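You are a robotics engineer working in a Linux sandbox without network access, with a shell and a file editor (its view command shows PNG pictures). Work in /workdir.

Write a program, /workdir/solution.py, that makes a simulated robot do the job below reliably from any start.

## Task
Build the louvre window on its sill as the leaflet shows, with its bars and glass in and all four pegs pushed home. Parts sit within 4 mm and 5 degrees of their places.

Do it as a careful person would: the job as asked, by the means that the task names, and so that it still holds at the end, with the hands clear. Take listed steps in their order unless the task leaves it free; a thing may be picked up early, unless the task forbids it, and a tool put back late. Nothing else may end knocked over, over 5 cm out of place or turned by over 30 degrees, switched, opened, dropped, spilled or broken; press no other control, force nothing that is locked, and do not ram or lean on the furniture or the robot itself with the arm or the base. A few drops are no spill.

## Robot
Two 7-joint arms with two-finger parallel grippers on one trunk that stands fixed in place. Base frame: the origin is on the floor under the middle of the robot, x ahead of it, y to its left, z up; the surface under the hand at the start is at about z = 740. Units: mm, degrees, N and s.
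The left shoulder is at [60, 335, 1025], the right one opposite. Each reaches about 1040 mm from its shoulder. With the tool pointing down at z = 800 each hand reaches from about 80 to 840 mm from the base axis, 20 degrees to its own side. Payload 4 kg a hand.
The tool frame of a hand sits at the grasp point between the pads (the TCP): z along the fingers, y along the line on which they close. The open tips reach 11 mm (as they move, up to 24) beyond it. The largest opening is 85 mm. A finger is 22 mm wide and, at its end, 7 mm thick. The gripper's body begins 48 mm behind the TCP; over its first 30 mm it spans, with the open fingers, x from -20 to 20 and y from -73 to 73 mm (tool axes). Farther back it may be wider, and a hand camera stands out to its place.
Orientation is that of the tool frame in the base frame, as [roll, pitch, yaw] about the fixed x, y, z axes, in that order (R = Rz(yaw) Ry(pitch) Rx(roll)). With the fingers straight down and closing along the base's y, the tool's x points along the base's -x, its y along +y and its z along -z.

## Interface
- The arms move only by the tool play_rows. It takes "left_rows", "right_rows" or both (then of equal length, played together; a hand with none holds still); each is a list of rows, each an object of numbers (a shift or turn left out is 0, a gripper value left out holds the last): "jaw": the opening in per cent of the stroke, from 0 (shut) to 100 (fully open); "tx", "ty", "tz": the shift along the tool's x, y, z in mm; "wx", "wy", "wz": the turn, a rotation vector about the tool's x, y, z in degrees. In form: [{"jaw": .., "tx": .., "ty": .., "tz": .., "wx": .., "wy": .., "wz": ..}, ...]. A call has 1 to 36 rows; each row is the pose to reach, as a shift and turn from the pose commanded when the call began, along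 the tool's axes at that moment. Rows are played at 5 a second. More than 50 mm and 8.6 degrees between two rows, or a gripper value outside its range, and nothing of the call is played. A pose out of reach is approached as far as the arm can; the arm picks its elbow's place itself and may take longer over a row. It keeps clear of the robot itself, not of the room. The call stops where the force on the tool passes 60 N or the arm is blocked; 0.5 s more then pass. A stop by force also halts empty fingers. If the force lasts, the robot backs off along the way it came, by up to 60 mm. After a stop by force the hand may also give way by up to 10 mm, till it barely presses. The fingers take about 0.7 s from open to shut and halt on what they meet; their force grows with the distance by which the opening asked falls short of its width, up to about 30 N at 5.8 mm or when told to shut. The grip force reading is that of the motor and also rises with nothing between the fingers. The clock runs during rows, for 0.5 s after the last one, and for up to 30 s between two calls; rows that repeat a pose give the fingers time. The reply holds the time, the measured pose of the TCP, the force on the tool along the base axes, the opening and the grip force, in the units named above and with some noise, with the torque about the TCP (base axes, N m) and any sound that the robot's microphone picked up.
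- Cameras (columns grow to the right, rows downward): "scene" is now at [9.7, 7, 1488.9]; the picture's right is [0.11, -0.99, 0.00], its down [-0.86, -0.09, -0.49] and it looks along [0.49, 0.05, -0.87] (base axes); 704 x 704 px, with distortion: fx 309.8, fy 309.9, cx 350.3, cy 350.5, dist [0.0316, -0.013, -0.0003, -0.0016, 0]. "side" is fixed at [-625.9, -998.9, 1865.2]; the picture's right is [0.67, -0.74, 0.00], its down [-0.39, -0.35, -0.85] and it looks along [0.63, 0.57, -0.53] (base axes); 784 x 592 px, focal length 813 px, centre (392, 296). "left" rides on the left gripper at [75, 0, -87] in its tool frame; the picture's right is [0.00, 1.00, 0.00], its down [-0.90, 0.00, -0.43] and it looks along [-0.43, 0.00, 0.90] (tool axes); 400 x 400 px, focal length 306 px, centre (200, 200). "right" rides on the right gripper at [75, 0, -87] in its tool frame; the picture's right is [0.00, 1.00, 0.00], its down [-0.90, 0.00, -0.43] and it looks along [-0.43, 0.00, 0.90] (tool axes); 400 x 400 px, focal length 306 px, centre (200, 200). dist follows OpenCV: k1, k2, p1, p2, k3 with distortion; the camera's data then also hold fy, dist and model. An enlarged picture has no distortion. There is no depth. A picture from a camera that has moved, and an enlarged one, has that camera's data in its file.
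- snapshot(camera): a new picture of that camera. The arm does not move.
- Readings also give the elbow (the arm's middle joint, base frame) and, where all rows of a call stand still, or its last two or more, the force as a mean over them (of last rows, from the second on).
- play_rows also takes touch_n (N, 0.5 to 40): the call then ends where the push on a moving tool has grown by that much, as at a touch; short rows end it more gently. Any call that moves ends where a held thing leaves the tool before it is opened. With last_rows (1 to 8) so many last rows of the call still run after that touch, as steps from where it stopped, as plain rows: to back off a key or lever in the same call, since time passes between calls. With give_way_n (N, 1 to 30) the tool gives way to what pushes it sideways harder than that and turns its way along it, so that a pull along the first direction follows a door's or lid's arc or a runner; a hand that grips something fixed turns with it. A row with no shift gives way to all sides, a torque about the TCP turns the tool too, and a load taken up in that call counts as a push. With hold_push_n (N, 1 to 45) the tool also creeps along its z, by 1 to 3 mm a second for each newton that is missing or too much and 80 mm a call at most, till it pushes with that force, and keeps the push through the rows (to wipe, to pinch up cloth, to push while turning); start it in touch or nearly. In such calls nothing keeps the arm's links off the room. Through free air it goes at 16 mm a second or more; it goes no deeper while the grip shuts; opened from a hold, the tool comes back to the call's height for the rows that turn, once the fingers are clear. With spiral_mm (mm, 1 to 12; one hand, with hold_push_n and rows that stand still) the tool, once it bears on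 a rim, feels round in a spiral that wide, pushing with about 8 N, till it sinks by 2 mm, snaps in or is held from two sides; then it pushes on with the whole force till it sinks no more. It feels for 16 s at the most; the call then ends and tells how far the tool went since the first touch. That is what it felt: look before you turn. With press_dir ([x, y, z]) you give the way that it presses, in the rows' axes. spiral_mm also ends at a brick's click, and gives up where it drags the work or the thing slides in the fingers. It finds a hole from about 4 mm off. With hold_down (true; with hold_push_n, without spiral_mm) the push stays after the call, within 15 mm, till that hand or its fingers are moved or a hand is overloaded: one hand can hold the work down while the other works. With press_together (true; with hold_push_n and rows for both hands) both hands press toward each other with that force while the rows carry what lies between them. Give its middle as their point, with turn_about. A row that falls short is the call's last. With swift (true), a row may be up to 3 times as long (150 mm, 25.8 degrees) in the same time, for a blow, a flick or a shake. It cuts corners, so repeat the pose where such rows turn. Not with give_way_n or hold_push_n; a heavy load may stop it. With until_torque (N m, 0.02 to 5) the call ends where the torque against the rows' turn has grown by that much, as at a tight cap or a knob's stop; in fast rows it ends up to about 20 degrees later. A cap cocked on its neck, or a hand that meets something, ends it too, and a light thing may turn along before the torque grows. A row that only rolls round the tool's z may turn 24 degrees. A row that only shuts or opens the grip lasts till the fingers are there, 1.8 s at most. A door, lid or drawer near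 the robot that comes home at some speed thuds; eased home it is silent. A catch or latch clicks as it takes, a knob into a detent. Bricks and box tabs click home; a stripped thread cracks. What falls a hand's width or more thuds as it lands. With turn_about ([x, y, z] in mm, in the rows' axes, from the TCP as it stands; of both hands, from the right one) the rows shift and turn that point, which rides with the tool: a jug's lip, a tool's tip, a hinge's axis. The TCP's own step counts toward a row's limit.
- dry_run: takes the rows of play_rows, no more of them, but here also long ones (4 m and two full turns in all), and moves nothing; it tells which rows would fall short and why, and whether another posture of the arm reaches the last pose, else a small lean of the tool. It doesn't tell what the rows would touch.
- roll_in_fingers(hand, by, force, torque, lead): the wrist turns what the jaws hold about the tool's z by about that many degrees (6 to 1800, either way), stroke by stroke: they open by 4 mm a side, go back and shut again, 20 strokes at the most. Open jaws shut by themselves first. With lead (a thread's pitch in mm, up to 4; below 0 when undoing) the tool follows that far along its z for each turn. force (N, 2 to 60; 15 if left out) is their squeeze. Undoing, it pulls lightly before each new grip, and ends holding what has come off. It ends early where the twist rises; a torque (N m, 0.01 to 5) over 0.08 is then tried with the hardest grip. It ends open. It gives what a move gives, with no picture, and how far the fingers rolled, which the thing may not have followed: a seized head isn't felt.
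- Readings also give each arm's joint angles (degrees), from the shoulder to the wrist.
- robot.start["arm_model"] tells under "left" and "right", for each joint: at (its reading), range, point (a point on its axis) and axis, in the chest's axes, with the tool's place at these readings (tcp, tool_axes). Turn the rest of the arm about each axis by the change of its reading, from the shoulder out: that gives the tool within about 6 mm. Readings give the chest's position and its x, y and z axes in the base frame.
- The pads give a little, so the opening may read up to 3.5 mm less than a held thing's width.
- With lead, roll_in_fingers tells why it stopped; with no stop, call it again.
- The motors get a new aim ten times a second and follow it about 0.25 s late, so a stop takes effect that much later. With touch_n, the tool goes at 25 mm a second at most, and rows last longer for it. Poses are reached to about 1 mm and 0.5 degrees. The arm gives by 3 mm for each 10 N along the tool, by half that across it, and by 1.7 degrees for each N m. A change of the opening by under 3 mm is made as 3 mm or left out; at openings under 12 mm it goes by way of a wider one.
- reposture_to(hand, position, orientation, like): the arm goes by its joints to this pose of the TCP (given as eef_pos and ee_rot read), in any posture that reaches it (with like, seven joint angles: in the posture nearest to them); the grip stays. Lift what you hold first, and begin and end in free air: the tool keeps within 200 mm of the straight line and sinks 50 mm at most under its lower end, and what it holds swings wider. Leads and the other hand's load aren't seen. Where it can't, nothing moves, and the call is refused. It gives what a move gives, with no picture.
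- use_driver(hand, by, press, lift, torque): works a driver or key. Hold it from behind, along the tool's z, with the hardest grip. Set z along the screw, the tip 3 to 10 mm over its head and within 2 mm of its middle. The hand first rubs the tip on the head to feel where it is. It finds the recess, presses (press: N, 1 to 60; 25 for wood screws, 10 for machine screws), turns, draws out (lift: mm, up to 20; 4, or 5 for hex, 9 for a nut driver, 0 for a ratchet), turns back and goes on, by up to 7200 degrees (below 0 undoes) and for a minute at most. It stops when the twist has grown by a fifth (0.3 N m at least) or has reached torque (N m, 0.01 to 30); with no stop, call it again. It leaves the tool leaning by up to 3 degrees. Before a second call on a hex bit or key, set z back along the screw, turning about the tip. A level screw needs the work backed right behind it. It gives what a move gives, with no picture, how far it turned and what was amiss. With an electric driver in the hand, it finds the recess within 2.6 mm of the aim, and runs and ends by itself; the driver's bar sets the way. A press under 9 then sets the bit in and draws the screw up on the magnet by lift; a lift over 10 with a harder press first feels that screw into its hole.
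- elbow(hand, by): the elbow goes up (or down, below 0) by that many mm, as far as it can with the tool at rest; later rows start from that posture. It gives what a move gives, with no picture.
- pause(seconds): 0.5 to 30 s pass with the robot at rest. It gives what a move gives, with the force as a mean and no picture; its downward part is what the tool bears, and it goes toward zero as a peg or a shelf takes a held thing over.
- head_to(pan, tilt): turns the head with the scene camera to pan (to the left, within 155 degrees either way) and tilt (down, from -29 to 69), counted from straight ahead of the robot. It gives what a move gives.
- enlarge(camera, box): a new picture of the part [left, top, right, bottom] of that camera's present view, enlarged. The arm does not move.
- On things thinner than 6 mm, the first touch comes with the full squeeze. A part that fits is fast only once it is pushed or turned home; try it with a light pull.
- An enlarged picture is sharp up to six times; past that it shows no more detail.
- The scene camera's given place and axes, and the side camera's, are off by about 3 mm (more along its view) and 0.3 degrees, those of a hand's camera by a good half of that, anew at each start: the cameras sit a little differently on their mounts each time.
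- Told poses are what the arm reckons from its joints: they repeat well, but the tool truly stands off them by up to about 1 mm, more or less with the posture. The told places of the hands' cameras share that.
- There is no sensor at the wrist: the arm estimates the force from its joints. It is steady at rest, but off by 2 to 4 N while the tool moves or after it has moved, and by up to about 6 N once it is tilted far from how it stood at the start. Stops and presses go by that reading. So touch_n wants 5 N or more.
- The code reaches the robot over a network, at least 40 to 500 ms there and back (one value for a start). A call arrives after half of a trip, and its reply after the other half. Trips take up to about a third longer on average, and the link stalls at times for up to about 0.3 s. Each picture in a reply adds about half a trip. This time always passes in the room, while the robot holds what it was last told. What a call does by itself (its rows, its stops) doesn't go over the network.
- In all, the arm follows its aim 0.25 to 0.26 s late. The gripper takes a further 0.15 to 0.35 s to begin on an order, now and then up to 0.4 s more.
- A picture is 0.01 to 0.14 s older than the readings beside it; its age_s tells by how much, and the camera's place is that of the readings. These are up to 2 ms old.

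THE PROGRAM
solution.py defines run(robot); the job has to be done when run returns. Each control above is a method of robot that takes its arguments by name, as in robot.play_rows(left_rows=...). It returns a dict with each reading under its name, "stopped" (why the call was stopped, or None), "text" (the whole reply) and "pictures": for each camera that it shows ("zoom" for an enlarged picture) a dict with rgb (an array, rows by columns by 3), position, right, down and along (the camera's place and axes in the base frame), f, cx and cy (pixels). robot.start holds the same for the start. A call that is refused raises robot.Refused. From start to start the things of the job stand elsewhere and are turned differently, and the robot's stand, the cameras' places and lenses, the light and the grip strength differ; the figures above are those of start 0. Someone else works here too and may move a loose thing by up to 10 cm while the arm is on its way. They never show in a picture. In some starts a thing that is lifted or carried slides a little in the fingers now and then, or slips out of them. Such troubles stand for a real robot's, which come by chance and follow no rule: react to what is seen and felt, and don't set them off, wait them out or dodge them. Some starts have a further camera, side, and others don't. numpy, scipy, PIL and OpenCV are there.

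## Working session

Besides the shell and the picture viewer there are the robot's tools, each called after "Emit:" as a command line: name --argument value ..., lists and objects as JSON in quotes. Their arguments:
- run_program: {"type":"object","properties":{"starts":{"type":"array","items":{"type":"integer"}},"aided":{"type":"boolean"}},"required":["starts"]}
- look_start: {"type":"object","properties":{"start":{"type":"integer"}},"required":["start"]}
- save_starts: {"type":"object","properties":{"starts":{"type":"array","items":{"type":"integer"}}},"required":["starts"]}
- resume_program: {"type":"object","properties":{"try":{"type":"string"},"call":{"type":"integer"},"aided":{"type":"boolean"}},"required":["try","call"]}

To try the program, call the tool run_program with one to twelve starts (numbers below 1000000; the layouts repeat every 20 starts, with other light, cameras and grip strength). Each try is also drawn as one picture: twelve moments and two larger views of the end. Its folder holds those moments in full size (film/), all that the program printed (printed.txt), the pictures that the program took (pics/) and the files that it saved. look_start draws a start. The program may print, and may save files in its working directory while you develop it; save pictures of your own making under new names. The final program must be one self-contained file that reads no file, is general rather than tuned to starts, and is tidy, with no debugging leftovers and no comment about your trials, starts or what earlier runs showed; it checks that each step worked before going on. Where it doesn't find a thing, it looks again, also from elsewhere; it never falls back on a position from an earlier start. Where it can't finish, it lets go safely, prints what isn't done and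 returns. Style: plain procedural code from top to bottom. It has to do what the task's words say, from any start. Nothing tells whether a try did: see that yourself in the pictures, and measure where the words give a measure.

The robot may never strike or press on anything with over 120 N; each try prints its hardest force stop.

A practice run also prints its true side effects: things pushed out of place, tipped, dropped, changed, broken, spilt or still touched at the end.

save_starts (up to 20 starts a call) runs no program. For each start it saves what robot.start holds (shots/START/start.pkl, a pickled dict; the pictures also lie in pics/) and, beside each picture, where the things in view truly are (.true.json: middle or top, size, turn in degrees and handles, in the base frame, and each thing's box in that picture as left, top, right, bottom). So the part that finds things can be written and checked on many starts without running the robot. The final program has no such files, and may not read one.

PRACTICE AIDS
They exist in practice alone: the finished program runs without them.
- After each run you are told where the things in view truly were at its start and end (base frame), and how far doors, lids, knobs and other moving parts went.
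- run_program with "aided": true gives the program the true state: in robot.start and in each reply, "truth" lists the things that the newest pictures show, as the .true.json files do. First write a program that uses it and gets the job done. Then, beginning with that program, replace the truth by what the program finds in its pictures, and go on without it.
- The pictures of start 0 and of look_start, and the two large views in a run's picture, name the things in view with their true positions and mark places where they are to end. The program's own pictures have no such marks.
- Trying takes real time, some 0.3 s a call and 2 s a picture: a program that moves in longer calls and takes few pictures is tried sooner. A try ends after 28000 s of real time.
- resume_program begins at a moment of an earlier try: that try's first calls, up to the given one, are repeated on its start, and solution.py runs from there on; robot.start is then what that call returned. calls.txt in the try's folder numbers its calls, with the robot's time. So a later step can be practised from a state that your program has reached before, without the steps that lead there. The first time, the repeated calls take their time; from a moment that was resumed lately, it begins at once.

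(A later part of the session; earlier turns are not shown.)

```bash
cd /workdir; cat dev/50_handle.py dev/60_steps.py
```

```text
# ---------------------------------------------------------------- handling parts

def held(hand):
    return contents(job[hand])[0]


def close_on(hand, part, width):
    """Shuts the fingers. Tells whether they have the part, which then counts as held."""
    note("grip", part["name"], fmt(job["last"][hand + "_force"]), job["last"][hand + "_joint angles"])  #D
    if abs(set_jaws(hand, 0) - width) > 3:
        note("WIDTH", job["last"][hand + "_width"])  #D
        return False
    part["holder"] = job[hand]
    job[hand].update(width=width, trail=[tool_pose(hand)])
    return True


def draw_out(hand, step):
    """Draws the held part out of the window by a step. If it is so fast that the window would come along, it is let go."""
    start = tool_pose(hand)
    for _ in range(3):
        if feel(hand, shift(*step) @ start, 12, stride=3.0) and norm(job["last"][hand + "_force"]) < 15:
            return
        move(hand, start, stride=3.0)
        wiggle(hand, step / norm(step), 2)
    move(hand, start, stride=3.0)
    let_go(hand, job[hand]["width"] + 15)
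    raise Trouble("a part is stuck in the window")


def pick(part, opening, hover, lift, roll=0):
    """Takes a part from above and lifts it, unless its hand has it already."""
    hand, grip, width = GRIPS[part["name"]]
    if part["holder"] is job[hand]:
        return
    grip = turn("x", roll) @ grip
    base = part["holder"] or part
    for _ in range(4):
        travel(hand, backed(part["pose"] @ grip, hover), opening)
        views = [look(hand, corners(base), 25)]
        if not spot(views, base):
            find(base)
            continue
        draw(views, [base] + contents(base))  #D
        goal = part["pose"] @ grip
        move(hand, backed(goal, 50))
        if feel(hand, goal, 10, stride=5.0) and close_on(hand, part, width):
            if base is job["sill"]:
                draw_out(hand, lift * part["pose"][:3, 2])
            elif lift:
                move(hand, backed(tool_pose(hand), lift), stride=15.0)
            job[hand]["trail"] = [tool_pose(hand)]
            return
        set_jaws(hand, opening)
        move(hand, backed(tool_pose(hand), hover))
    part.update(holder=None, astray=True)
    raise Trouble("cannot get hold of the " + part["name"])


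def tool_for(hand, goal):
    """The tool's pose that puts the held part at the goal."""
    return goal @ inverse(held(hand)["pose"]) @ tool_pose(hand)


def check_sill():
    """Makes sure that the sill and the jambs have stayed in their places, as far as the arms let them be seen."""
    sill = job["sill"]
    view = look("scene", window_corners(), 20)
    align(view, sill, (2, 2, 0, 0, 0, 0))
    note("check", view["id"], "%.2f" % support([view], sill, *job["jambs"]), len(outline(view, sill)), "%.2f" % support([view], sill))  #D
    if len(outline(view, sill)) > 80 and support([view], sill, *job["jambs"]) < 0.55:
        raise Trouble("the sill is not where it was")


def approach(hand, goal, opening=None, height=CLEAR):
    """Travels to a goal at the window, with a look at the sill before the hand comes down."""
    move(hand, *route(hand, goal, height), opening=opening)
    check_sill()
    move(hand, goal)


def sight(hand, anchors, margin):
    """Measures the held part, which may have slid, against the parts that it is to meet.

    Gives how far it is from where it was thought to be, or None if it or they are not seen.
    """
    part, tool = held(hand), tool_pose(hand)
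    before, points, found = part["pose"], corners(part), []
    views = [look(hand, points[points[:, 2] < points[:, 2].min() + 130], margin), look("scene", points, 70)]
    for view in views:
        align(view, anchors[0], (3, 3, 3, 0, 0, 0))
    fit(views, [(anchor, np.zeros(6)) for anchor in anchors], 1.5, {view["camera"]: LENS for view in views})
    for slide, span in ((0, (10, 3, 20, 1, 5, 1)), (25, (12, 3, 15, 1, 8, 1)), (0, (25, 3, 25, 2, 15, 2)), (20, (12, 4, 15, 12, 12, 2))):
        part["pose"] = backed(tool, -slide) @ inverse(tool) @ before
        found.append((measure_about(views, part, tool, span, np.array(IN_FINGERS) * (3 if found else 1)), part["pose"]))
        if found[-1][0] > 0.85:
            break
    seen, part["pose"] = max(found, key=lambda result: result[0])
    note("sight", [v["id"] for v in views], fmt(between(tool, part["pose"] @ inverse(before) @ tool)), "held", fmt([f[0] for f in found], 2), fmt([support([v], job[hand]) for v in views], 2), "anchors", fmt([support([v], a) for a in anchors for v in views], 2), [fmt(apply(v["pose"] @ inverse(v["told"] @ job[v["camera"]]["mount"]), points.mean(0)) - points.mean(0), 1) for v in views]); draw(views, [job[hand]] + anchors)  #D
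    if seen > 0.68 and support(views, anchors[0]) > 0.6:
        return norm(corners(part) - points).max()
    part["pose"] = before
    return None


def slide_in(hand, seat, way, force, circles, short):
    """Pushes the held part along the way to its seat; where it sticks, with circles of these radii.

    Tells whether it got there, or less than short mm from it.
    """
    part = held(hand)

    def left():
        note("in", fmt(between(seat, part["pose"]), 2), fmt(job["last"][hand + "_force"]))  #D
        return (seat[:3, 3] - part["pose"][:3, 3]) @ way
    for radius in (0, *circles):
        if radius:
            wiggle(hand, way, radius)
        feel(hand, shift(*way * (left() + 4)) @ tool_pose(hand), force)
        if left() < short:
            return True
    return False


def insert(hand, anchors, seat, entry, lead, force, gap, circles=(), short=6.0):
    """Puts the held part into the seat, which is a pose on the first of the anchors.

    entry leads from the seat to where the part just meets the mouth, in the part's frame.
    lead is the point that goes in first. Before each go it is measured, gap mm from the mouth.
    """
    part, entry = held(hand), np.array(entry, float)
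    out = entry / norm(entry)
    way = -seat[:3, :3] @ out
    for _ in range(5):
        move(hand, tool_for(hand, seat @ shift(*entry + gap * out)), stride=15.0)
        error = sight(hand, anchors, gap + 20)
        if error is None:
            raise Trouble("the %s or its place is not to be seen where it should be" % part["name"])
        if error > 8:
            continue
        trail = list(job[hand]["trail"])
        settle(hand, tool_for(hand, seat @ shift(*entry + 5 * out)), apply(inverse(tool_pose(hand)) @ part["pose"], lead))
        note("lined", fmt(apply(part["pose"], lead) - apply(seat @ shift(*entry + 5 * out), lead), 2), fmt(between(seat, part["pose"])[3:], 2), job["last"][hand + "_joint angles"])  #D
        if slide_in(hand, seat, way, force, circles, short):
            return
        draw_out(hand, way * ((apply(seat, entry + gap * out) - part["pose"][:3, 3]) @ way))
        job[hand]["trail"] = trail
    raise Trouble("the %s does not go in" % part["name"])


def let_go(hand, opening, back=60.0):
    """Opens the fingers and draws them back. The part is astray until it has been seen again."""
    held(hand).update(holder=None, astray=True)
    set_jaws(hand, opening)
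    move(hand, backed(tool_pose(hand), back), stride=15.0)


def retrace(hand):
    """Carries the held part back along the way it came, to just over where it was taken."""
    trail = job[hand]["trail"][::-1]
    follow(hand, [step for pose, after in zip([tool_pose(hand)] + trail, trail) for step in path(pose, [after], 45.0)[:-1]] + trail[-1:])
    job[hand]["trail"] = [tool_pose(hand)]


def put_down(hand):
    """Lowers the held part until it rests on something, and lets go."""
    feel(hand, raised(tool_pose(hand), TABLE - 8 - corners(held(hand))[:, 2].min()), 8, stride=3.0)
    let_go(hand, job[hand]["width"] + 15)

# ---------------------------------------------------------------- bars, jambs and glass

def bar_seat(hole):
    """A bar's place on the sill, turned so that the right hand reaches it at ease."""
    seat = shift(BAR_X, hole * BAR_PITCH, -BAR_DEPTH)
    heading = np.degrees(np.arctan2(*(apply(job["sill"]["pose"], seat[:3, 3]) - SHOULDER["right"])[1::-1]))
    return seat @ turn("z", (heading - yaw_of(job["sill"]["pose"])) / 2 - 10)


def steady_bar(hand):
    """Eases the grip, and lets the bar come to rest between the fingers."""
    call("play_rows", **{hand + "_rows": [{"jaw": 13.5 / 0.85}] * 8})


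def put_bar(bar):
    hand = "right"
    pick(bar, opening=30, hover=60, lift=72)
    move(hand, tool_for(hand, raised(seat_of(bar), BAR_DEPTH + 39)))
    insert(hand, [job["sill"]], seat_of(bar), (0, 0, BAR_DEPTH), (0, 0, 0), 9, gap=39)
    steady_bar(hand)
    let_go(hand, 30, 45)


def put_jamb(jamb):
    hand, sill = "left", job["sill"]
    pick(jamb, opening=55, hover=60, lift=56)
    x, y, _ = apply(inverse(sill["pose"]), jamb["pose"][:3, 3])
    way = [(min(x, -125), y), (-125, jamb["seat"][1, 3]), jamb["seat"][:2, 3]]
    move(hand, *[tool_for(hand, sill["pose"] @ shift(x, y, TENON + 26)) for x, y in way], stride=14.0)
    insert(hand, [sill], seat_of(jamb), (0, 0, TENON), (0, 0, -TENON), 12, gap=26)
    let_go(hand, 55)


def put_blade(blade):
    hand = "left"
    pick(blade, opening=24, hover=170, lift=90)
    approach(hand, tool_for(hand, seat_of(blade) @ shift(z=125)), height=1110)
    insert(hand, [job["sill"], *job["jambs"]], seat_of(blade), (0, 0, CLIP_DEPTH + 8), (0, 0, 0), 8, gap=28)
    let_go(hand, 16, 70)


# ---------------------------------------------------------------- the head rail

def stand_bars():
    """Stands the bars upright, for they can lean in their holes by more than those of the head rail take up."""
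    hand = "right"
    for _ in range(10):
        views, leans = view_window(), []
        for bar in job["bars"]:
            if inspect(views, bar):
                top = seat_of(bar) @ shift(z=BAR_LENGTH)
                leans.append((top, apply(bar["pose"], (0, 0, BAR_LENGTH)) - top[:3, 3]))
        note("LEANS", *[fmt(lean[:2]) for _, lean in leans])  #D
        leans = [(top, lean) for top, lean in leans if norm(lean[:2]) > 2.5]
        if not leans:
            return
        for top, lean in leans:
            upright = top @ shift(-5, 0, 4) @ pointing(22)
            travel(hand, backed(shift(*lean) @ upright, 30), 24, height=1045)
            settle(hand, shift(*lean) @ upright)
            set_jaws(hand, 0)
            settle(hand, raised(upright, -0.5))
            steady_bar(hand)
            set_jaws(hand, 24)
            move(hand, backed(tool_pose(hand), 30), stride=15.0)


def pick_rail():
    pick(job["rail"], opening=85, hover=150, lift=45)


def set_rail_aside():
    """Lays the head rail on the empty stand of the jambs. From the table it is carried low, round the window."""
    hand, rail, stand = "left", job["rail"], job["stand"]
    low = not rail["holder"]
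    height = 870 if low else 1100
    if rail["holder"] is not job[hand]:
        find(stand)
        pick_rail()
    if low:
        ahead, along = job["sill"]["pose"][:3, :2].T
        start = aloft(hand, tool_pose(hand), height)
        move(hand, start, shift(*along * (along @ (stand["pose"] - rail["pose"])[:3, 3]) - 20 * ahead) @ start, stride=25.0)
    travel(hand, tool_for(hand, shift(*apply(stand["pose"], (0, 0, 32 + 20))) @ turn("z", -90)), height=height)
    put_down(hand)
    find_rail()


def clear_rail():
    """Moves the head rail if it lies in the way of the sill's pegs."""
    rail = job["rail"]
    for _ in range(3):
        if not rail["holder"]:
            find_rail()
            x, y, _ = apply(inverse(job["sill"]["pose"]), corners(rail)).T
            if x.max() < -62 - PEG_ROOM or y.mean() > 220:
                return
        set_rail_aside()
    raise Trouble("the head rail lies in the way of the pegs")


def put_rail(rail):
    hand, sill = "left", job["sill"]
    if rail["holder"]:
        set_rail_aside()
    stand_bars()
    find_rail()
    pick_rail()
    travel(hand, tool_for(hand, raised(seat_of(rail), TENON + 25)), height=1100)
    insert(hand, [sill, *job["jambs"]], seat_of(rail), (0, 0, TENON), (0, 0, -32), 8, gap=25, circles=(3, 5), short=4.0)
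    let_go(hand, 85, 40)


# ---------------------------------------------------------------- pegs

def peg_grip(roll=0):
    return turn("x", roll) @ GRIPS["peg"][1]


def gap_to_rack(points):
    pose, half = solids_of(job["rack"])[0]
    return (np.abs(apply(inverse(pose), points)) - half)[:, :2].max(1).min()


def next_peg():
    """An end peg of the block, with the roll of the grip, away from the other pegs, that the arm needs for it."""
    pegs = contents(job["block"])
    if not pegs: return job["pegs"][0]  #D

    def cost(choice):
        peg, roll = choice
        fingers = apply(peg["pose"] @ peg_grip(roll), [(x, y, z) for x in (-11, 11) for y in (-21, 21) for z in (-5, 24)])
        drawn = peg["pose"] @ shift(-PEG_SHAFT - 6) @ peg_grip(roll)
        return strain("right", drawn) + 20 * max(-gap_to_rack(fingers), 0)
    peg, roll = min([(pegs[0 if roll >= 0 else -1], roll) for roll in ROLLS], key=cost)
    peg["roll"] = roll
    return peg


def room_for_pegs(pegs):
    """The least shift of the peg block that lets the fingers draw each peg out past the bar rack."""
    sweep = [(x, y, 0) for x in range(-88, 1, 4) for y in (-21, 0, 21)]
    points = np.vstack([corners(job["block"])] + [apply(peg["pose"], sweep) for peg in pegs])
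    steps = sorted(((x, y, 0) for x in range(-44, 45, 2) for y in range(-44, 1, 2)), key=np.linalg.norm)
    return next((step for step in steps if gap_to_rack(points + step) > 1), (0, 0, 0))


def fetch_peg(peg):
    """Draws a peg out of the block."""
    hand, block = "right", job["block"]
    pick(peg, opening=22, hover=100, lift=0, roll=peg["roll"])
    aside = shift(*room_for_pegs([peg] + contents(block)))
    note("aside", fmt(aside[:3, 3]), "roll", peg["roll"])  #D
    relocate(block, aside @ block["pose"])
    move(hand, aside @ tool_pose(hand), tool_for(hand, aside @ peg["pose"] @ shift(-PEG_SHAFT - 6)), stride=6.0)
    peg["pose"] = peg["pose"] @ turn("x", peg["roll"])
    job[hand]["trail"] = [tool_pose(hand)]


def rolled(hand, axis, tool, liked=0):
    """The turn about a peg's axis that lets the arm reach a tool pose, which is given in the peg's frame."""
    return turn("x", min(ROLLS, key=lambda roll: strain(hand, axis @ turn("x", roll) @ tool) + abs(roll - liked) / 100))


def back_beam(peg):
    """Sets the shut left fingers against the back of the beam, in line with the peg."""
    seat = seat_of(peg)
    tool = shift(11.5 - 2 * peg["seat"][0, 3], 0, -3) @ pointing(0, 90) @ shift(z=-24)
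    goal = seat @ rolled("left", seat, tool) @ tool
    behind = shift(*7 * seat[:3, 0]) @ goal
    approach("left", raised(behind, 30), opening=0)
    descend("left", behind)
    feel("left", goal, 6, stride=1.0)
    note("backed", fmt(apply(inverse(seat) @ tool_pose("left"), (0, 0, 24)) + (2 * peg["seat"][0, 3], 0, 0)), fmt(job["last"]["left_force"]), job["last"]["left_joint angles"], job["last"]["left_elbow"])  #D


def hands_off(peg):
    """Takes both hands away along the peg's axis, the right one upward as well."""
    way = seat_of(peg)[:3, 0]
    move("left", shift(*8 * way) @ tool_pose("left"), stride=5.0)
    move("right", shift(*-12 * way) @ tool_pose("right"), shift(*40 * UP - 40 * way) @ tool_pose("right"), stride=10.0)


def start_peg(peg):
    """Sets a peg into its hole, and wedges it there as far as the grip bears."""
    hand = "right"
    if peg["holder"] is job["block"]:
        fetch_peg(peg)
    seat = seat_of(peg)
    start = seat @ rolled(hand, seat @ shift(-PEG_SHAFT - 20), peg_grip()) @ shift(30 - PEG_SHAFT)
    goal = tool_for(hand, start @ shift(-50))
    beside = tool_for(hand, seat @ shift(-70, -230 - peg["seat"][1, 3], 50))
    travel(hand, beside, height=max(tool_pose(hand)[2, 3], beside[2, 3]))
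    check_sill()
    move(hand, raised(goal, 50 if peg["beam"] is job["sill"] else 0), goal)
    back_beam(peg)
    insert(hand, [peg["beam"]], start, (-30, 0, 0), (PEG_SHAFT, 0, 0), 8, gap=20, short=25.5)
    press(seat[:3, 0], 0, 18)
    peg.update(holder=None, astray=True, loose=True)
    set_jaws(hand, 24)


def push_peg(peg):
    """Pushes a peg home with the edge of the shut right fingertips, held so that the wrist bears little of it."""
    hand, seat = "right", seat_of(peg)
    proud = -between(seat, peg["pose"])[0]
    lean, low = (20, 4) if peg["beam"] is job["sill"] else (55, 1)
    tool = shift(-proud - PEG_HEAD - 14, 0, -low) @ pointing(lean) @ shift(11, 0, -24)
    ready = seat @ rolled(hand, seat, tool, 19 if peg["seat"][1, 3] > 0 else 0) @ tool
    approach(hand, raised(ready, 35), opening=0)
    back_beam(peg)
    descend(hand, ready)
    settle(hand, shift(*8 * seat[:3, 0]) @ ready)
    press(seat[:3, 0], proud + 6, 44)
    peg["loose"] = False


def put_peg(peg):
    if peg["beam"] is job["sill"]:
        clear_rail()
    if peg["holder"] is job["sill"]:
        push_peg(peg)
    else:
        start_peg(peg)
    hands_off(peg)
```

```bash
cd /workdir; cat dev/70_recover.py dev/80_job.py dev/90_run.py
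```

```text
# ---------------------------------------------------------------- parts that went astray

# The core of each kind of part: a box, as its pose (x along its length) and half its size, and its colour.
CORES = {"bar": (shift(z=BAR_LENGTH / 2) @ turn("y", -90), np.array([BAR_LENGTH / 2, 4.6, 4.6]), "iron"),
         "jamb": (shift(z=JAMB_HEIGHT / 2) @ turn("y", -90), np.array([JAMB_HEIGHT / 2, 14, 29]), "wood"),
         "peg": (shift(17), np.array([33, 4.1, 4.1]), "beech"),
         "glass blade": (shift(z=38) @ turn("z", 90), np.array([123, 2.5, 38]), "pane"),
         "head rail": (shift(z=-16) @ turn("z", 90), np.array([175.0, 29, 16]), "wood")}
HALF_TURNS = [np.eye(4), turn("y", 180), turn("x", 180), turn("z", 180)]
CUBE = box_edges(box((-1, -1, -1), (1, 1, 1)), 0.08)[:, :3]
MEETING = np.array([370.0, 0.0, 1150.0])    # where a part goes from hand to hand
HOVER = 60.0


def furniture():
    """The table, and the leaflet that stands behind the sill."""
    return [box((0, -900, 0), (1200, 900, TABLE)), box((150, -230, -40), (300, 230, 260), job["sill"]["pose"])]


def solids_but(part):
    return furniture() + [solid for other in job["parts"] if other is not part for solid in solids_of(other)]


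def inside(points, solids, margin=0.0):
    return np.any([(np.abs(apply(inverse(pose), points)) < half + margin).all(-1) for pose, half in solids], axis=0)


def unexplained(view, part):
    """The view without the hands and the edges of all other things, and paler where those have the part's colour."""
    def hull(points):
        return cv2.convexHull(project(view, points).astype(np.int32))

    tint = CORES[part["name"]][2]
    edges, colours = np.ones((2, view["size"], view["size"]), np.float32)
    for other in job["parts"]:
        if other is not part and other["model"]["solids"]:
            points, along = np.split(outline(view, other), 2, axis=1)
            strokes = project(view, apply(other["pose"], np.stack([points - 2.5 * along, points + 2.5 * along], 1)))
            cv2.polylines(edges, list(strokes.astype(np.int32)), False, 0, int(2 + 2 * view["f"] / norm(between(view["pose"], other["pose"])[:3])))
            if other["model"]["tint"] == part["model"]["tint"]:
                cv2.fillConvexPoly(colours, hull(corners(other)), 0.6)
    for points in map(box_corners, view["arms"]):
        if apply(inverse(view["pose"]), points)[:, 2].min() > 0:
            cv2.fillConvexPoly(colours, hull(points), 0)
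    return {**view, "slopes": [slope * edges[..., None] for slope in view["slopes"]], tint: likeness(view, tint) * colours}


def rate_cores(views, part, twists, grain):
    """How well the views show the part's core at each pose, which has to rest on something and be clear of the other things."""
    _, half, tint = CORES[part["name"]]
    edges = box_edges(box(-half, half), half[0] / 8)
    spots = np.outer(np.linspace(-0.9, 0.9, 9), half) * (1, 0.5, 0.5)
    turns = Rotation.from_rotvec(twists[:, 3:], degrees=True)
    rating = 0
    for view in views:
        eyes = turns.inv().apply(view["pose"][:3, 3] - twists[:, :3])
        rim = (np.trunc(1.001 * edges[:, :3] / half) * eyes[:, None] > half).sum(2) == 1
        rating += rate_poses(view, np.eye(4), edges, {tint: spots}, twists, grain, rim + 1e-6)
    foot = twists[:, 2] - np.abs(turns.as_matrix()[:, 2]) @ half - TABLE
    return rating * (foot > -4) * np.where(foot < 50, 1, 0.85) * ~inside(twists[:, :3], solids_but(part), 1)


def hunt(views, part, point, reach):
    """Gives the pose of the part's core that suits the views best, in any attitude and up to reach mm beside the point."""
    _, half, tint = CORES[part["name"]]
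    random = job["random"]
    points = np.c_[point[:2] + random.uniform(-reach, reach, (400000, 2)), TABLE + 290 * random.random(400000) ** 2]
    points = points[~inside(points, solids_but(part), 1)]
    merit = sum(sample(likeness(view, tint), np.resize(project(view, points), (400, 1000, 2))).ravel()[:len(points)] for view in views)
    points = points[np.argsort(random.random(len(points)) * len(views) / 2 - merit)[:6000]]
    angles = random.uniform(-180, 180, (180000, 3))
    angles[::2, :2] = np.round(angles[::2, :2] / 90) * 90
    twists = np.c_[np.repeat(points, 30, axis=0), Rotation.from_euler("xyz", angles, degrees=True).as_rotvec(degrees=True)]
    for grain, kept in ((12, 2000), (9, 1000), (6, 500), (4, 300), (3, 200), (2, 100), (1.5, 100), (1.5, 1)):
        grain = min(grain, half[0] / 7)
        rating = np.concatenate([rate_cores(views, part, twists[i:i + 4000], grain) for i in range(0, len(twists), 4000)])
        best = np.repeat(twists[np.argsort(-rating)[:kept]], 25, axis=0)
        jitter = random.normal(0, grain / 2, best.shape) * random.exponential(1, (len(best), 1)) * (np.arange(len(best)) % 25 > 0)[:, None]
        turns = Rotation.from_rotvec(best[:, 3:], degrees=True)
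        twists = np.c_[best[:, :3] + turns.apply(jitter[:, :3] * (2, 1, 1)),
                       (turns * Rotation.from_rotvec(jitter[:, 3:] / (half[1:].max(), half[0], half[0]))).as_rotvec(degrees=True)]
    note("hunt", [v["id"] for v in views], pp(from_twist(best[0])), "%.2f" % (rating.max() / len(views)))  #D
    return from_twist(best[0])


def recognise(views, part, poses):
    """Fits a part whose core has about one of the poses, whichever way round it lies. Tells whether it is seen there."""
    core, half, _ = CORES[part["name"]]
    found = []
    for pose in poses:
        for flip in HALF_TURNS[:2 if half[1] == half[2] else 4]:
            part["pose"] = pose @ flip @ inverse(core)
            measure_about(views, part, pose, (16, 3, 3, 6, 2, 2), (8, 4, 4, 8, 4, 4))
            free = ~inside(apply(part["pose"] @ core, 0.7 * half * CUBE), solids_but(part))
            found.append((free.mean() * np.mean(sorted(support([view], part) for view in views)[1:]), part["pose"]))
    seen, part["pose"] = max(found, key=lambda result: result[0])
    note("recognise", pp(part["pose"] @ core), fmt([f[0] for f in found], 2), fmt([support([v], part) for v in views], 2)); draw(views, [part])  #D
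    return seen > (0.9 if part["name"] == "peg" else 0.78)


def look_round(point, radius):
    """Views of a place on the table, from the head and from three sides with the nearer hand."""
    park()
    views = [look("scene", point, radius)]
    hand = "left" if point[1] > 0 else "right"
    for ahead, aside, spin in ((0, 110, 0), (110, 0, 90), (-100, 0, 90)):
        x, y = np.clip(point[:2] + (ahead, aside * SIDE[hand]), (300, -600), (680, 600))
        spin += max(np.degrees(np.arctan2(abs(y) - SHOULDER["left"][1], x)), 0) * 1.3
        travel(hand, aloft(hand, shift(x, y) @ pointing(0, spin * SIDE[hand]), CLEAR + 20), opening=85)
        views.append(look(hand, point, radius))
    return views


def locate(part):
    """Finds a part that lies about, searching ever farther from where it was lost. Gives the views that show it."""
    core, half, _ = CORES[part["name"]]
    last = part["pose"]
    for aside, reach in ((0, 220), (0, 400), (250, 300), (-250, 300)):
        point = np.r_[(last @ core)[:2, 3] + (0, aside), TABLE + 40]
        views = [unexplained(view, part) for view in look_round(point, reach)]
        point = hunt(views, part, point, reach)[:3, 3]
        for _ in range(2):
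            views = look_round(point, half[0] + 40)
            poses = [hunt(shown, part, point, half[0] / 2 + 10) for shown in ([unexplained(view, part) for view in views], views)]
            if recognise(views, part, poses):
                return views
            point = (part["pose"] @ core)[:3, 3]
    part["pose"] = last
    raise Lost("cannot find the " + part["name"])


def usual_grips(part):
    """The grips by which a part can be fitted. Each comes with the turn of the part into itself that makes it the usual one."""
    core, (_, usual, width) = CORES[part["name"]][0], GRIPS[part["name"]]
    rolls = range(0, 360, 15) if part["model"]["rounds"] else [0]
    flips = HALF_TURNS[:{"bar": 2, "head rail": 2, "glass blade": 4}.get(part["name"], 1)]
    turns = [core @ turn("x", roll) @ flip @ inverse(core) for roll in rolls for flip in flips]
    return [{"tool": same @ raised(usual, higher), "width": width, "cost": higher, "turn": same} for same in turns for higher in (0, 6)]


def grips_on(part, hand):
    """The ways in which a hand may take a part, with their costs: as it is held for fitting, or anywhere round its core."""
    core, half, _ = CORES[part["name"]]
    fitter = hand == GRIPS[part["name"]][0]
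    grips = usual_grips(part) if fitter else []
    rolls = range(0, 360, 12 if part["model"]["rounds"] else 90)
    places = np.linspace(-1, 1, 15) * (112 if part["name"] == "bar" else min(63, 0.7 * half[0]))
    for roll, along, depth, lean, spin in itertools.product(rolls, places, (28, 20, 14, 9, 7.5, 4), (0, -20, 20), (0, 180)):
        across, deep = half[1:] if roll % 180 == 0 else half[:0:-1]
        if min(1.4 * deep, 12) < depth < 2 * deep + 10:
            tool = core @ turn("x", roll) @ shift(along, 0, deep - depth) @ pointing(lean, spin) @ shift(z=-finger_reach(2 * across))
            grips.append({"tool": tool, "width": 2 * across, "cost": 90 + 60 * fitter + abs(lean) / 2 + 200 / depth, "turn": None})
    return grips


def awkwardness(hand, tools, liked):
    """How hard each pose of the tool is for the arm: its reach, the bend and turn of its wrist, the way that it points."""
    way = tools[:, :3, 2]
    arm = tools[:, :3, 3] - WRIST * way - SHOULDER[hand]
    reach = norm(arm)
    bend = np.degrees(np.arccos((arm * way).sum(1) / reach)) - np.interp(reach, (250, 500, 660, 730), (96, 57, 30, 8))
    slant = np.degrees(np.arccos(np.clip(way @ liked / norm(liked), -1, 1)))
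    excess = [reach - 680, 280 - reach, 3 * (bend - 105), np.abs(wrist_turn(hand, tools)[0] - 20) - 155, 3 * (slant - 50)]
    return slant / 2 + 4 * np.maximum(excess, 0).sum(0)


def clash(solids, way, others):
    """Whether boxes that arrive along the way meet the other boxes: so they do if no plane parts some pair."""
    mine, theirs = (np.array([pose[:3].T * np.r_[half - 0.7, 1][:, None] for pose, half in boxes]) for boxes in (solids, others))
    mine, theirs = np.repeat(mine, len(others), axis=0), np.tile(theirs, (len(solids), 1, 1))
    spans = np.concatenate([mine[:, :3], theirs[:, :3], np.tile(200 * way, (len(mine), 1, 1))], axis=1)
    first, second = np.triu_indices(7, 1)
    planes = np.cross(spans[:, first], spans[:, second])
    apart = np.abs(planes @ (mine[:, 3] - 200 * way - theirs[:, 3])[..., None])[..., 0]
    return not (apart > np.abs(planes @ spans.swapaxes(1, 2)).sum(2) + 1e-6).any(1).all()


def rank_grips(part, hand, poses, cost_of):
    """The hand's grips on the part, each with the one of the part's poses that suits it best, as (cost, hand, grip, pose)."""
    middles = (poses @ CORES[part["name"]][0])[:, :2, 3]
    ranked = []
    for grip in grips_on(part, hand):
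        tools = poses @ grip["tool"]
        lever = norm(tools[:, :2, 3] - middles)
        costs = grip["cost"] + cost_of(tools @ shift(z=-HOVER)) + lever / 4 + np.maximum(lever - 60, 0)
        ranked.append((costs.min(), hand, grip, poses[costs.argmin()]))
    return [choice for choice in ranked if choice[0] < 350]


def open_hand(part, grip, aside=0.0, back=0.0):
    """The boxes round the open hand at a grip, its finger tips as far ahead as when it has shut."""
    opening = min(grip["width"] + 14, 85)
    ahead = finger_reach(grip["width"]) - finger_reach(opening)
    return hand_solids(part["pose"] @ grip["tool"] @ shift(0, aside, ahead - back), opening)


def leaves_room(part, hand, grip):
    """Whether the hand that fits the part, if it is not this one, can take it over from this grip."""
    fitter, giver = GRIPS[part["name"]][0], [(pose, half + 5) for pose, half in open_hand(part, grip)]
    return hand == fitter or any(not clash(open_hand(part, usual), (part["pose"] @ usual["tool"])[:3, 2], giver)
                                 for usual in usual_grips(part))


def first_workable(part, choices, is_clear, moves):
    """The cheapest choice that is clear of other things and that the arms can follow, of those unlike any tried before."""
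    tried = part.setdefault("tried", [])
    for cost, hand, grip, pose in sorted(choices, key=lambda choice: choice[0])[:12000]:
        tool = pose @ grip["tool"]
        if any(norm(tool[:3, 3] - old[:3, 3]) < 20 and np.trace(tool[:3, :3].T @ old[:3, :3]) > 2.8 for old in tried):
            continue
        if is_clear(grip, pose) and leaves_room(part, hand, grip):
            tried.append(tool)
            note("plan", hand, "%.0f" % cost, grip["turn"] is not None, grip.get("aside", ""), grip["width"], pp(tool), len(tried))  #D
            if all(can_follow(*move) for move in moves(hand, grip, pose)):
                return hand, grip, pose
    tried.clear()
    raise Trouble("no hand can get at the " + part["name"])


def plan_fetch(part):
    """The hand and grip for a part that lies about. For a low one, a finger may first shove a neighbour aside."""
    others = solids_but(part)
    firm = furniture() + [solid for other in job["parts"] if other["holder"] or other is part for solid in solids_of(other)]

    def is_clear(grip, pose):
        way, aside = (pose @ grip["tool"])[:3, 2], grip["aside"]
        return not (clash(open_hand(part, grip), way, firm) or clash(open_hand(part, grip, aside), way, others)
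                    or clash(open_hand(part, grip, aside, HOVER), -UP, others + solids_of(part)))

    def moves(hand, grip, pose):
        tool = pose @ grip["tool"]
        return [(hand, [*route(hand, tool @ shift(z=-HOVER)), tool @ shift(z=-HOVER), tool, backed(tool, 85)])]

    choices = []
    for hand in HANDS:
        for cost, _, grip, pose in rank_grips(part, hand, part["pose"][None], lambda tools: awkwardness(hand, tools, -UP)):
            low = np.ptp(corners(part)[:, 2]) < 22 and abs((pose @ grip["tool"])[2, 1]) < 0.15
            choices += [(cost + 60 * bool(aside) + abs(aside), hand, {**grip, "aside": aside}, pose)
                        for aside in ((0, -8, 8, -16, 16, -24, 24) if low else (0,))]
    return first_workable(part, choices, is_clear, moves)[:2]


def from_meeting(hand, tool):
    """The poses that lead an empty hand from a part in the other one to where it parks."""
    hover = tool @ shift(z=-HOVER)
    return [hover, *turning(hand, shift(y=180 * SIDE[hand]) @ hover, parking(hand))]


def uprighting(hand, part, tool):
    """The poses that turn a part in its usual grip upright."""
    usual = GRIPS[part["name"]][1]
    return turning(hand, tool, shift(*tool[:3, 3] - usual[:3, 3]) @ usual)


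def plan_passing(giver, taker):
    """The taker's grip on the part that the giver holds, and the part's pose for that."""
    part = held(giver)
    others = [(pose, half + 4) for pose, half in hand_solids(tool_pose(giver), job[giver]["width"] + 14)] + solids_of(part)

    def is_clear(grip, pose):
        inward = (part["pose"] @ inverse(pose))[:3, 1] * SIDE[giver]
        return not (clash(open_hand(part, grip), (part["pose"] @ grip["tool"])[:3, 2], others)
                    or clash(open_hand(part, grip, 0, HOVER), inward, others))

    def moves(_, grip, pose):
        giving, taking = tool_for(giver, pose), pose @ grip["tool"]
        after = [] if grip["turn"] is None else uprighting(taker, part, taking)
        return [(giver, turning(giver, tool_pose(giver), giving) + from_meeting(giver, giving)),
                (taker, [*from_meeting(taker, taking)[::-1], taking, *after])]

    poses = np.tile(shift(*MEETING), (6000, 1, 1))
    poses[:, :3, :3] = Rotation.random(len(poses), job["random"]).as_matrix()
    poses = poses @ inverse(CORES[part["name"]][0])
    costs = awkwardness(giver, tool_for(giver, poses), np.array([0.3, -0.8 * SIDE[giver], -0.5]))
    poses, costs = poses[costs < 30], costs[costs < 30]
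    choices = rank_grips(part, taker, poses, lambda tools: costs + awkwardness(taker, tools, np.array([0.3, -0.7 * SIDE[taker], -0.7])))
    return first_workable(part, choices, is_clear, moves)[1:]


def seize(hand, part, grip):
    """Goes in along the fingers and takes the part."""
    start, goal, aside = tool_pose(hand), part["pose"] @ grip["tool"], grip.get("aside", 0)
    settle(hand, goal @ shift(0, aside, 10 - HOVER))
    if aside and feel(hand, goal @ shift(0, aside, -16), 8, stride=4.0):
        move(hand, goal @ shift(0, -3 * np.sign(aside), -16), goal @ shift(z=-16), stride=3.0)
    feel(hand, goal, 8, stride=4.0)
    note("seize", fmt(between(goal, tool_pose(hand))))  #D
    if not (norm(between(goal, tool_pose(hand))) < 4 and close_on(hand, part, grip["width"])):
        set_jaws(hand, grip["width"] + 14)
        move(hand, start, stride=15.0)
        raise Trouble("cannot get hold of the " + part["name"])
    part["tried"].clear()
    if grip["turn"] is not None:
        part.update(pose=part["pose"] @ grip["turn"], astray=False)


def fetch_stray(part):
    """Takes up a part that lies about, with whichever hand and grip can get at it."""
    views = locate(part)
    park()
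    hand, grip = plan_fetch(part)
    travel(hand, part["pose"] @ grip["tool"] @ shift(0, grip["aside"], -HOVER), grip["width"] + 14)
    views.append(look(hand))
    fit(views, [(part, (2, 2, 2, 2, 2, 2))])
    note("near", fmt([support([v], part) for v in views], 2)); draw(views[-1:], [part])  #D
    seize(hand, part, grip)
    if part["name"] == "peg":
        sunk = inside(apply(part["pose"], np.outer(range(PEG_SHAFT), (1, 0, 0))), solids_but(part)).sum()
        move(hand, tool_for(hand, part["pose"] @ shift(-sunk - 4 if sunk else 0)), stride=6.0)
    move(hand, backed(tool_pose(hand), 85), stride=10.0)
    job[hand]["trail"] = [tool_pose(hand)]


def pass_over(part):
    """Passes the held part to the other hand, unless it turns out to have swung in the fingers."""
    giver, taker = HANDS if part["holder"] is job["left"] else HANDS[::-1]
    aside = shift(*MEETING + (50, 250 * SIDE[giver], 0) - (part["pose"] @ CORES[part["name"]][0])[:3, 3])
    move(giver, raised(tool_pose(giver), max(CLEAR - 50 - corners(part)[:, 2].min(), 0)), aside @ tool_pose(giver), stride=25.0)
    grip, pose = plan_passing(giver, taker)
    move(giver, *turning(giver, tool_pose(giver), tool_for(giver, pose)), stride=25.0)
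    way = from_meeting(taker, part["pose"] @ grip["tool"])
    move(taker, *way[::-1], stride=25.0, opening=grip["width"] + 14)
    views, before = [look(taker), look("scene", corners(part), 60)], part["pose"]
    for span in ((10, 4, 10, 6, 10, 4), (25, 4, 20, 6, 90, 4)):
        part["pose"] = before
        seen = measure_about(views, part, tool_pose(giver), span, np.array(span) / 2)
        note("offered", fmt(between(before, part["pose"])), fmt([support([v], part) for v in views], 2), job["last"][giver + "_joint angles"]); draw(views, [part])  #D
        if seen > 0.7:
            break
    else:
        part["pose"] = before
    if seen > 0.7 and norm(between(before @ grip["tool"], part["pose"] @ grip["tool"])) < 20:
        seize(taker, part, grip)
        set_jaws(giver, job[giver]["width"] + 14)
        move(giver, *from_meeting(giver, tool_pose(giver)), stride=25.0)
    else:
        move(taker, *way, stride=25.0)
    park()


def recover(part):
    """Brings a part that is astray into the usual grip of its hand, and holds it upright."""
    if part["holder"] is None:
        fetch_stray(part)
    for _ in range(3):
        if part["astray"]:
            pass_over(part)
    hand = GRIPS[part["name"]][0]
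    if not part["astray"] and (part["name"] in ("bar", "jamb") or tool_pose(hand)[2, 3] > CLEAR):
        move(hand, *uprighting(hand, part, tool_pose(hand)))
        job[hand]["trail"] = [tool_pose(hand)]


# ---------------------------------------------------------------- the job

def attempt(step, *arguments):
    """Does a step. Tells whether it went without trouble."""
    try:
        step(*arguments)
    except (Trouble, job["robot"].Refused) as trouble:
        note("TROUBLE", trouble); dev_trouble()  #D
        print("Trouble: %s." % trouble)
        return False
    return True


def withdraw():
    """Takes the hands away from the window after a trouble."""
    park()
    for hand in HANDS:
        if contents(job[hand]):
            retrace(hand)


def review(part):
    """Looks at the window, and for the part in its seat if it has been let go. One that does not seem home gets a second look."""
    views = view_window()
    if (part["holder"] is job["sill"] or (part["astray"] and not part["holder"])) and not inspect(views, part):
        inspect(view_window(), part)


def install(part, beam, seat, put):
    """Works at a part until a picture shows it home in its seat on the beam."""
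    if any(p["home"] and p["name"] == part["name"] and p["beam"] is beam and norm(p["seat"][:3, 3] - seat[:3, 3]) < 1 for p in job["parts"]): return  #D
    part.update(beam=beam, seat=seat)
    for _ in range(14):
        dev_save("%s%d_%d" % (part["name"], sum(p["home"] and p["name"] == part["name"] for p in job["parts"]) + 1, _))  #D
        stray = next((other for other in (job["rail"], part) if other["astray"]), None)
        if not (attempt(recover, stray) if stray else attempt(put, part)):
            attempt(withdraw)
        if not attempt(review, part):
            review(part)
        if part["home"]:
            return
    raise Trouble("the %s does not go home" % part["name"])


def build():
    """The leaflet's steps, in their order."""
    sill, rail = job["sill"], job["rail"]
    for bar, hole in zip(job["bars"], (2, 1, 0, -1, -2)):
        install(bar, sill, bar_seat(hole), put_bar)
    for jamb, y in zip(job["jambs"], (JAMB_Y, -JAMB_Y)):
        install(jamb, sill, shift(FRAME_X, y), put_jamb)
    for y in (JAMB_Y, -JAMB_Y):
        install(next_peg(), sill, shift(-62, y, -15), put_peg)
    for index, blade in enumerate(job["blades"]):
        install(blade, sill, shift(FRAME_X) @ clip_frame(index), put_blade)
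    install(rail, sill, shift(FRAME_X, 0, JAMB_HEIGHT + 32), put_rail)
    for y in (JAMB_Y, -JAMB_Y):
        install(next_peg(), rail, shift(-29, y, -16), put_peg)


def stand_down():
    """Puts down what the hands hold, where it came from if the way there is free, and parks them."""
    for hand, step in itertools.product(HANDS, (retrace, put_down)):
        if contents(job[hand]):
            attempt(step, hand)
    attempt(park)


def run(robot):
    job.clear()
    job.update(robot=robot, last=dict(robot.start), parts=[], random=np.random.default_rng(0))
    dev_start(robot)  #D
    try:
        if not dev_resume():  #D
            set_up_cameras(); survey()  #D
        #F set_up_cameras()
        #F survey()
        build()
    except (Trouble, Lost, robot.Refused) as trouble:
        note("GAVE UP", trouble); dev_trouble()  #D
        print("Stopping, as %s." % trouble)
        stand_down()
    missing = [part["name"] for part in job["parts"] if part["name"] in IN_SEAT and not part["home"]]
    print("Not in place: %s." % ", ".join(missing) if missing else "The window is built.")
```

```bash
cd /workdir; cat dev/dbg.py dev/fuse.py lg.sh rl.sh; cat /tmp/hook.py; ls runs | tail -20
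```

```text
# ================================================================ development only
import pickle, time
DBG={'n':0,'calls':0,'views':[]}
def fmt(a,n=1): return '['+' '.join('%.*f'%(n,x) for x in np.ravel(a))+']'
def pp(P): return fmt(P[:3,3])+fmt(Rotation.from_matrix(P[:3,:3]).as_euler('xyz',degrees=True),2)
def note(*a):
    with open('log.txt','a') as f: print('%d'%DBG['calls'],*a,file=f)
def dev_start(robot):
    DBG.update(n=0,calls=0,views=[])
    class R:
        Refused=robot.Refused; start=robot.start
        def __getattr__(s,k):
            def f(**kw):
                r=getattr(robot,k)(**kw); DBG['calls']+=1
                if k not in('enlarge','dry_run') and not(k=='pause' and DBG.get('reply',{}).get('stopped')): DBG['reply']=r
                if k=='enlarge': DBG['rgb']=r['pictures']['zoom']['rgb']
                if r.get('truth'): DBG['truth']=r['truth']
                if k in('play_rows','reposture_to'):
                    hs=[h for h in HANDS if h+'_rows' in kw] or HANDS
                    snd=[l for l in r['text'].splitlines() if 'sound' in l.lower() or 'heard' in l.lower()]
                    if r['stopped'] or snd or max(norm(np.array(r[h+'_force'])) for h in hs)>7 or DBG.get('loud'):
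                        note('   >',k,*[(h[0],fmt(r[h+'_eef_pos']),fmt(r[h+'_force']),r[h+'_width']) for h in hs],(r['stopped'] or '').replace('the force on the tool changed by as much as was asked','TOUCH').split('; the commanded pose')[0][:250],*snd)
                return r
            return f
    job['robot']=R()
_look=look
def look(camera, points=None, margin=15.0):
    v=_look(camera,points,margin); v['id']=DBG['calls']; v['rgb']=DBG['rgb']
    d={k:v[k] for k in('camera','told','f','centre','arms','pose','id')}; d['rgb']=cv2.imencode('.jpg',v['rgb'][...,::-1],[1,97])[1]
    d['parts']=[(p['name'],p['pose']) for p in job['parts']]; d['tool']={h:tool_pose(h) for h in HANDS}
    with open('views.pkl','ab') as f: pickle.dump(d,f)
    return v
def overlay(view,parts,size=600):
    k=size/view['rgb'].shape[0]; im=cv2.resize(np.ascontiguousarray(view['rgb'][...,::-1]),None,fx=k,fy=k,interpolation=cv2.INTER_CUBIC)
    for part in parts:
        P,way,off=match_edges(view,part,1.0)
        for u,o in zip(project(view,apply(part['pose'],P))*k-.5,off):
            cv2.circle(im,(int(u[0]*16),int(u[1]*16)),16,(0,255,0) if abs(o)<0.8 else (255,0,255),-1,cv2.LINE_AA,4)
    cv2.putText(im,str(view['id']),(5,20),0,.7,(0,255,255),2)
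    return im
def draw(views,parts):
    for v in views: cv2.imwrite('ov%04d.jpg'%v['id'],overlay(v,parts))
def dev_save(name):
    name=name.replace(' ','_'); note('==== SAVE',name,'call',DBG['calls'])
    pickle.dump({k:v for k,v in job.items() if k not in('robot','last')},open('job_%s.pkl'%name,'wb'))
def dev_load(path):
    job.update(pickle.load(open(path,'rb')))
    for h in HANDS: relocate(job[h],tool_pose(h))
def dev_resume():
    if RESUME: dev_load(RESUME)
    if 'dev_hook' in globals(): dev_hook()
    return bool(RESUME)
def dev_trouble():
    note(DBG['reply']['text'])
    dev_save('trouble%d'%DBG['calls'])
    for c,p in(('scene',[(300,-550,740),(800,600,1000)]),('left',None),('right',None)): draw([look(c,p)],[])
_next_peg=next_peg
def next_peg():
    for p in job['pegs']:
        if 'seat' in p and not p['home']: return p
    return _next_peg()
# fault injection: part['fuse'] = number of moving rows after which the fingers open
_call=call
def call(control, **kw):
    if control=='play_rows':
        for hand in HANDS:
            rows=kw.get(hand+'_rows')
            for part in contents(job[hand]):
                if rows and part.get('fuse') is not None and len([k for k in kw if k.endswith('_rows')])==1:
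                    k=part['fuse']
                    if k>=len(rows): part['fuse']-=len(rows); continue
                    part['fuse']=None; jaw=float(min(100,(job[hand]['width']+14)/.85))
                    note('DROP',part['name'],'from',pp(part['pose']),'row',k,'of',len(rows))
                    rows=rows[:k]+[{**r,'jaw':jaw} for r in (rows+rows[-1:]*3)[k:k+3]]
                    job['robot'].play_rows(**{hand+'_rows':rows})
                    job['robot'].pause(seconds=1.5)
                    return _call('play_rows',**{hand+'_rows':[{'jaw':0.0}]*2})
    return _call(control, **kw)
FUSES={'bars':1,'jambs':0,'pegs':0,'blades':2,'rail':1}
_build=build
def build():
    r=np.random.default_rng(int(abs(job['sill']['pose'][0,3])*1000))
    if not job.get('fused'):
        for k,n in FUSES.items():
            ps=job[k] if k!='rail' else [job[k]]
            for i in r.permutation(len(ps))[:n]:
                if not ps[i]['home']: ps[i]['fuse']=int(r.integers(14,28) if k=='pegs' else r.integers(5,17))
    job['fused']=True
    _build()
#!/bin/bash
# lg.sh run [tail]: the log without routine lines
cut -c1-${3:-200} /workdir/runs/$1*/log.txt | grep -v "> play_rows ('l'.*('r'.*) $" | grep -v '^left\|^right\|^chest\|^head' | awk '/ press /{p=$0; n++; next} n{print "  (" n " presses, last:) " p; n=0} {print}' | tail -n ${2:-60}
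#!/bin/bash
# rl.sh run [from call] [width]: recovery lines only
awk -v a=${2:-0} '$1+0>=a' /workdir/runs/$1*/log.txt | grep -E "^[0-9]+ +(DROP|TROUBLE|GAVE|recognise|plan|pass|offered|seize|WIDTH|SHORT|STRAIN|> .*(stopped|heard)|==== SAVE [a-z_]*[0-9]_[1-9])" | grep -v "left the tool" | cut -c1-${3:-170}
def dev_hook():
    hand='right'; R=np.random.default_rng(1)
    def leans():
        views=view_window(); out=[]
        for bar in job['bars']:
            inspect(views,bar); top=seat_of(bar)@shift(z=BAR_LENGTH); out.append((bar,top,apply(bar['pose'],(0,0,BAR_LENGTH))-top[:3,3]))
        return out
    def slow(a,b): call('play_rows',right_rows=[{'jaw':float(w/.85)} for w in np.linspace(a,b,int(abs(a-b)/3)+1)[1:] for _ in range(2)])
    def go(bar,top,lean,var,to=np.zeros(3)):
        up=top@shift(-5,0,4)@pointing(22)
        if var==3:
            a=np.degrees(np.arctan2(lean[1],lean[0]))+90; a=(a+120)%180-120
            up=min([shift(*top[:3,3])@turn('z',a)@shift(-5*np.sign(l),0,4)@pointing(l) for l in(22,-22)],key=lambda t:norm(apply(t,(0,0,-WRIST))-SHOULDER[hand]))
            if strain(hand,up)>25: return
            travel(hand,backed(up,30),30,height=1045); settle(hand,up); slow(30,15); set_jaws(hand,0)
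        else:
            at=shift(*lean)@up if var==0 else bar['pose']@inverse(seat_of(bar))@up
            travel(hand,backed(at,30),24,height=1045); settle(hand,at)
            if var==4: slow(24,15)
            set_jaws(hand,0)
            if var==2:
                f=seat_of(bar); move(hand,*[f@turn('y',a)@inverse(f)@up for a in(.8,-.6,.4,-.2)],stride=3.)
            settle(hand,shift(*to)@raised(up,0 if var==4 else -0.5))
        steady_bar(hand); set_jaws(hand,24); move(hand,backed(tool_pose(hand),30),stride=15.0)
    L=leans()
    for rnd in range(16):
        var=(1,4,3,2)[rnd%4]
        for bar,top,lean in L:
            if norm(lean[:2])<2.5:
                a=R.uniform(0,6.28); go(bar,top,lean,0,6*np.array([np.cos(a),np.sin(a),0]))
        L=leans()
        for bar,top,lean in L: go(bar,top,lean,var)
        L2=leans(); print(var,*['%s>%s'%(fmt(a[2][:2],0),fmt(b[2][:2],0) if norm(b[2][:2])>2.5 else 'UP') for a,b in zip(L,L2)]); L=L2

def build(): pass
039_start54
040_start61
040_start77
040_start78
040_start79
041_start62
041_start63
041_start64
041_start65
042_start63
043_start66
043_start67
043_start68
043_start69
044_start79
045_start22
045_start55
045_start71
045_start72
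046_start55
```

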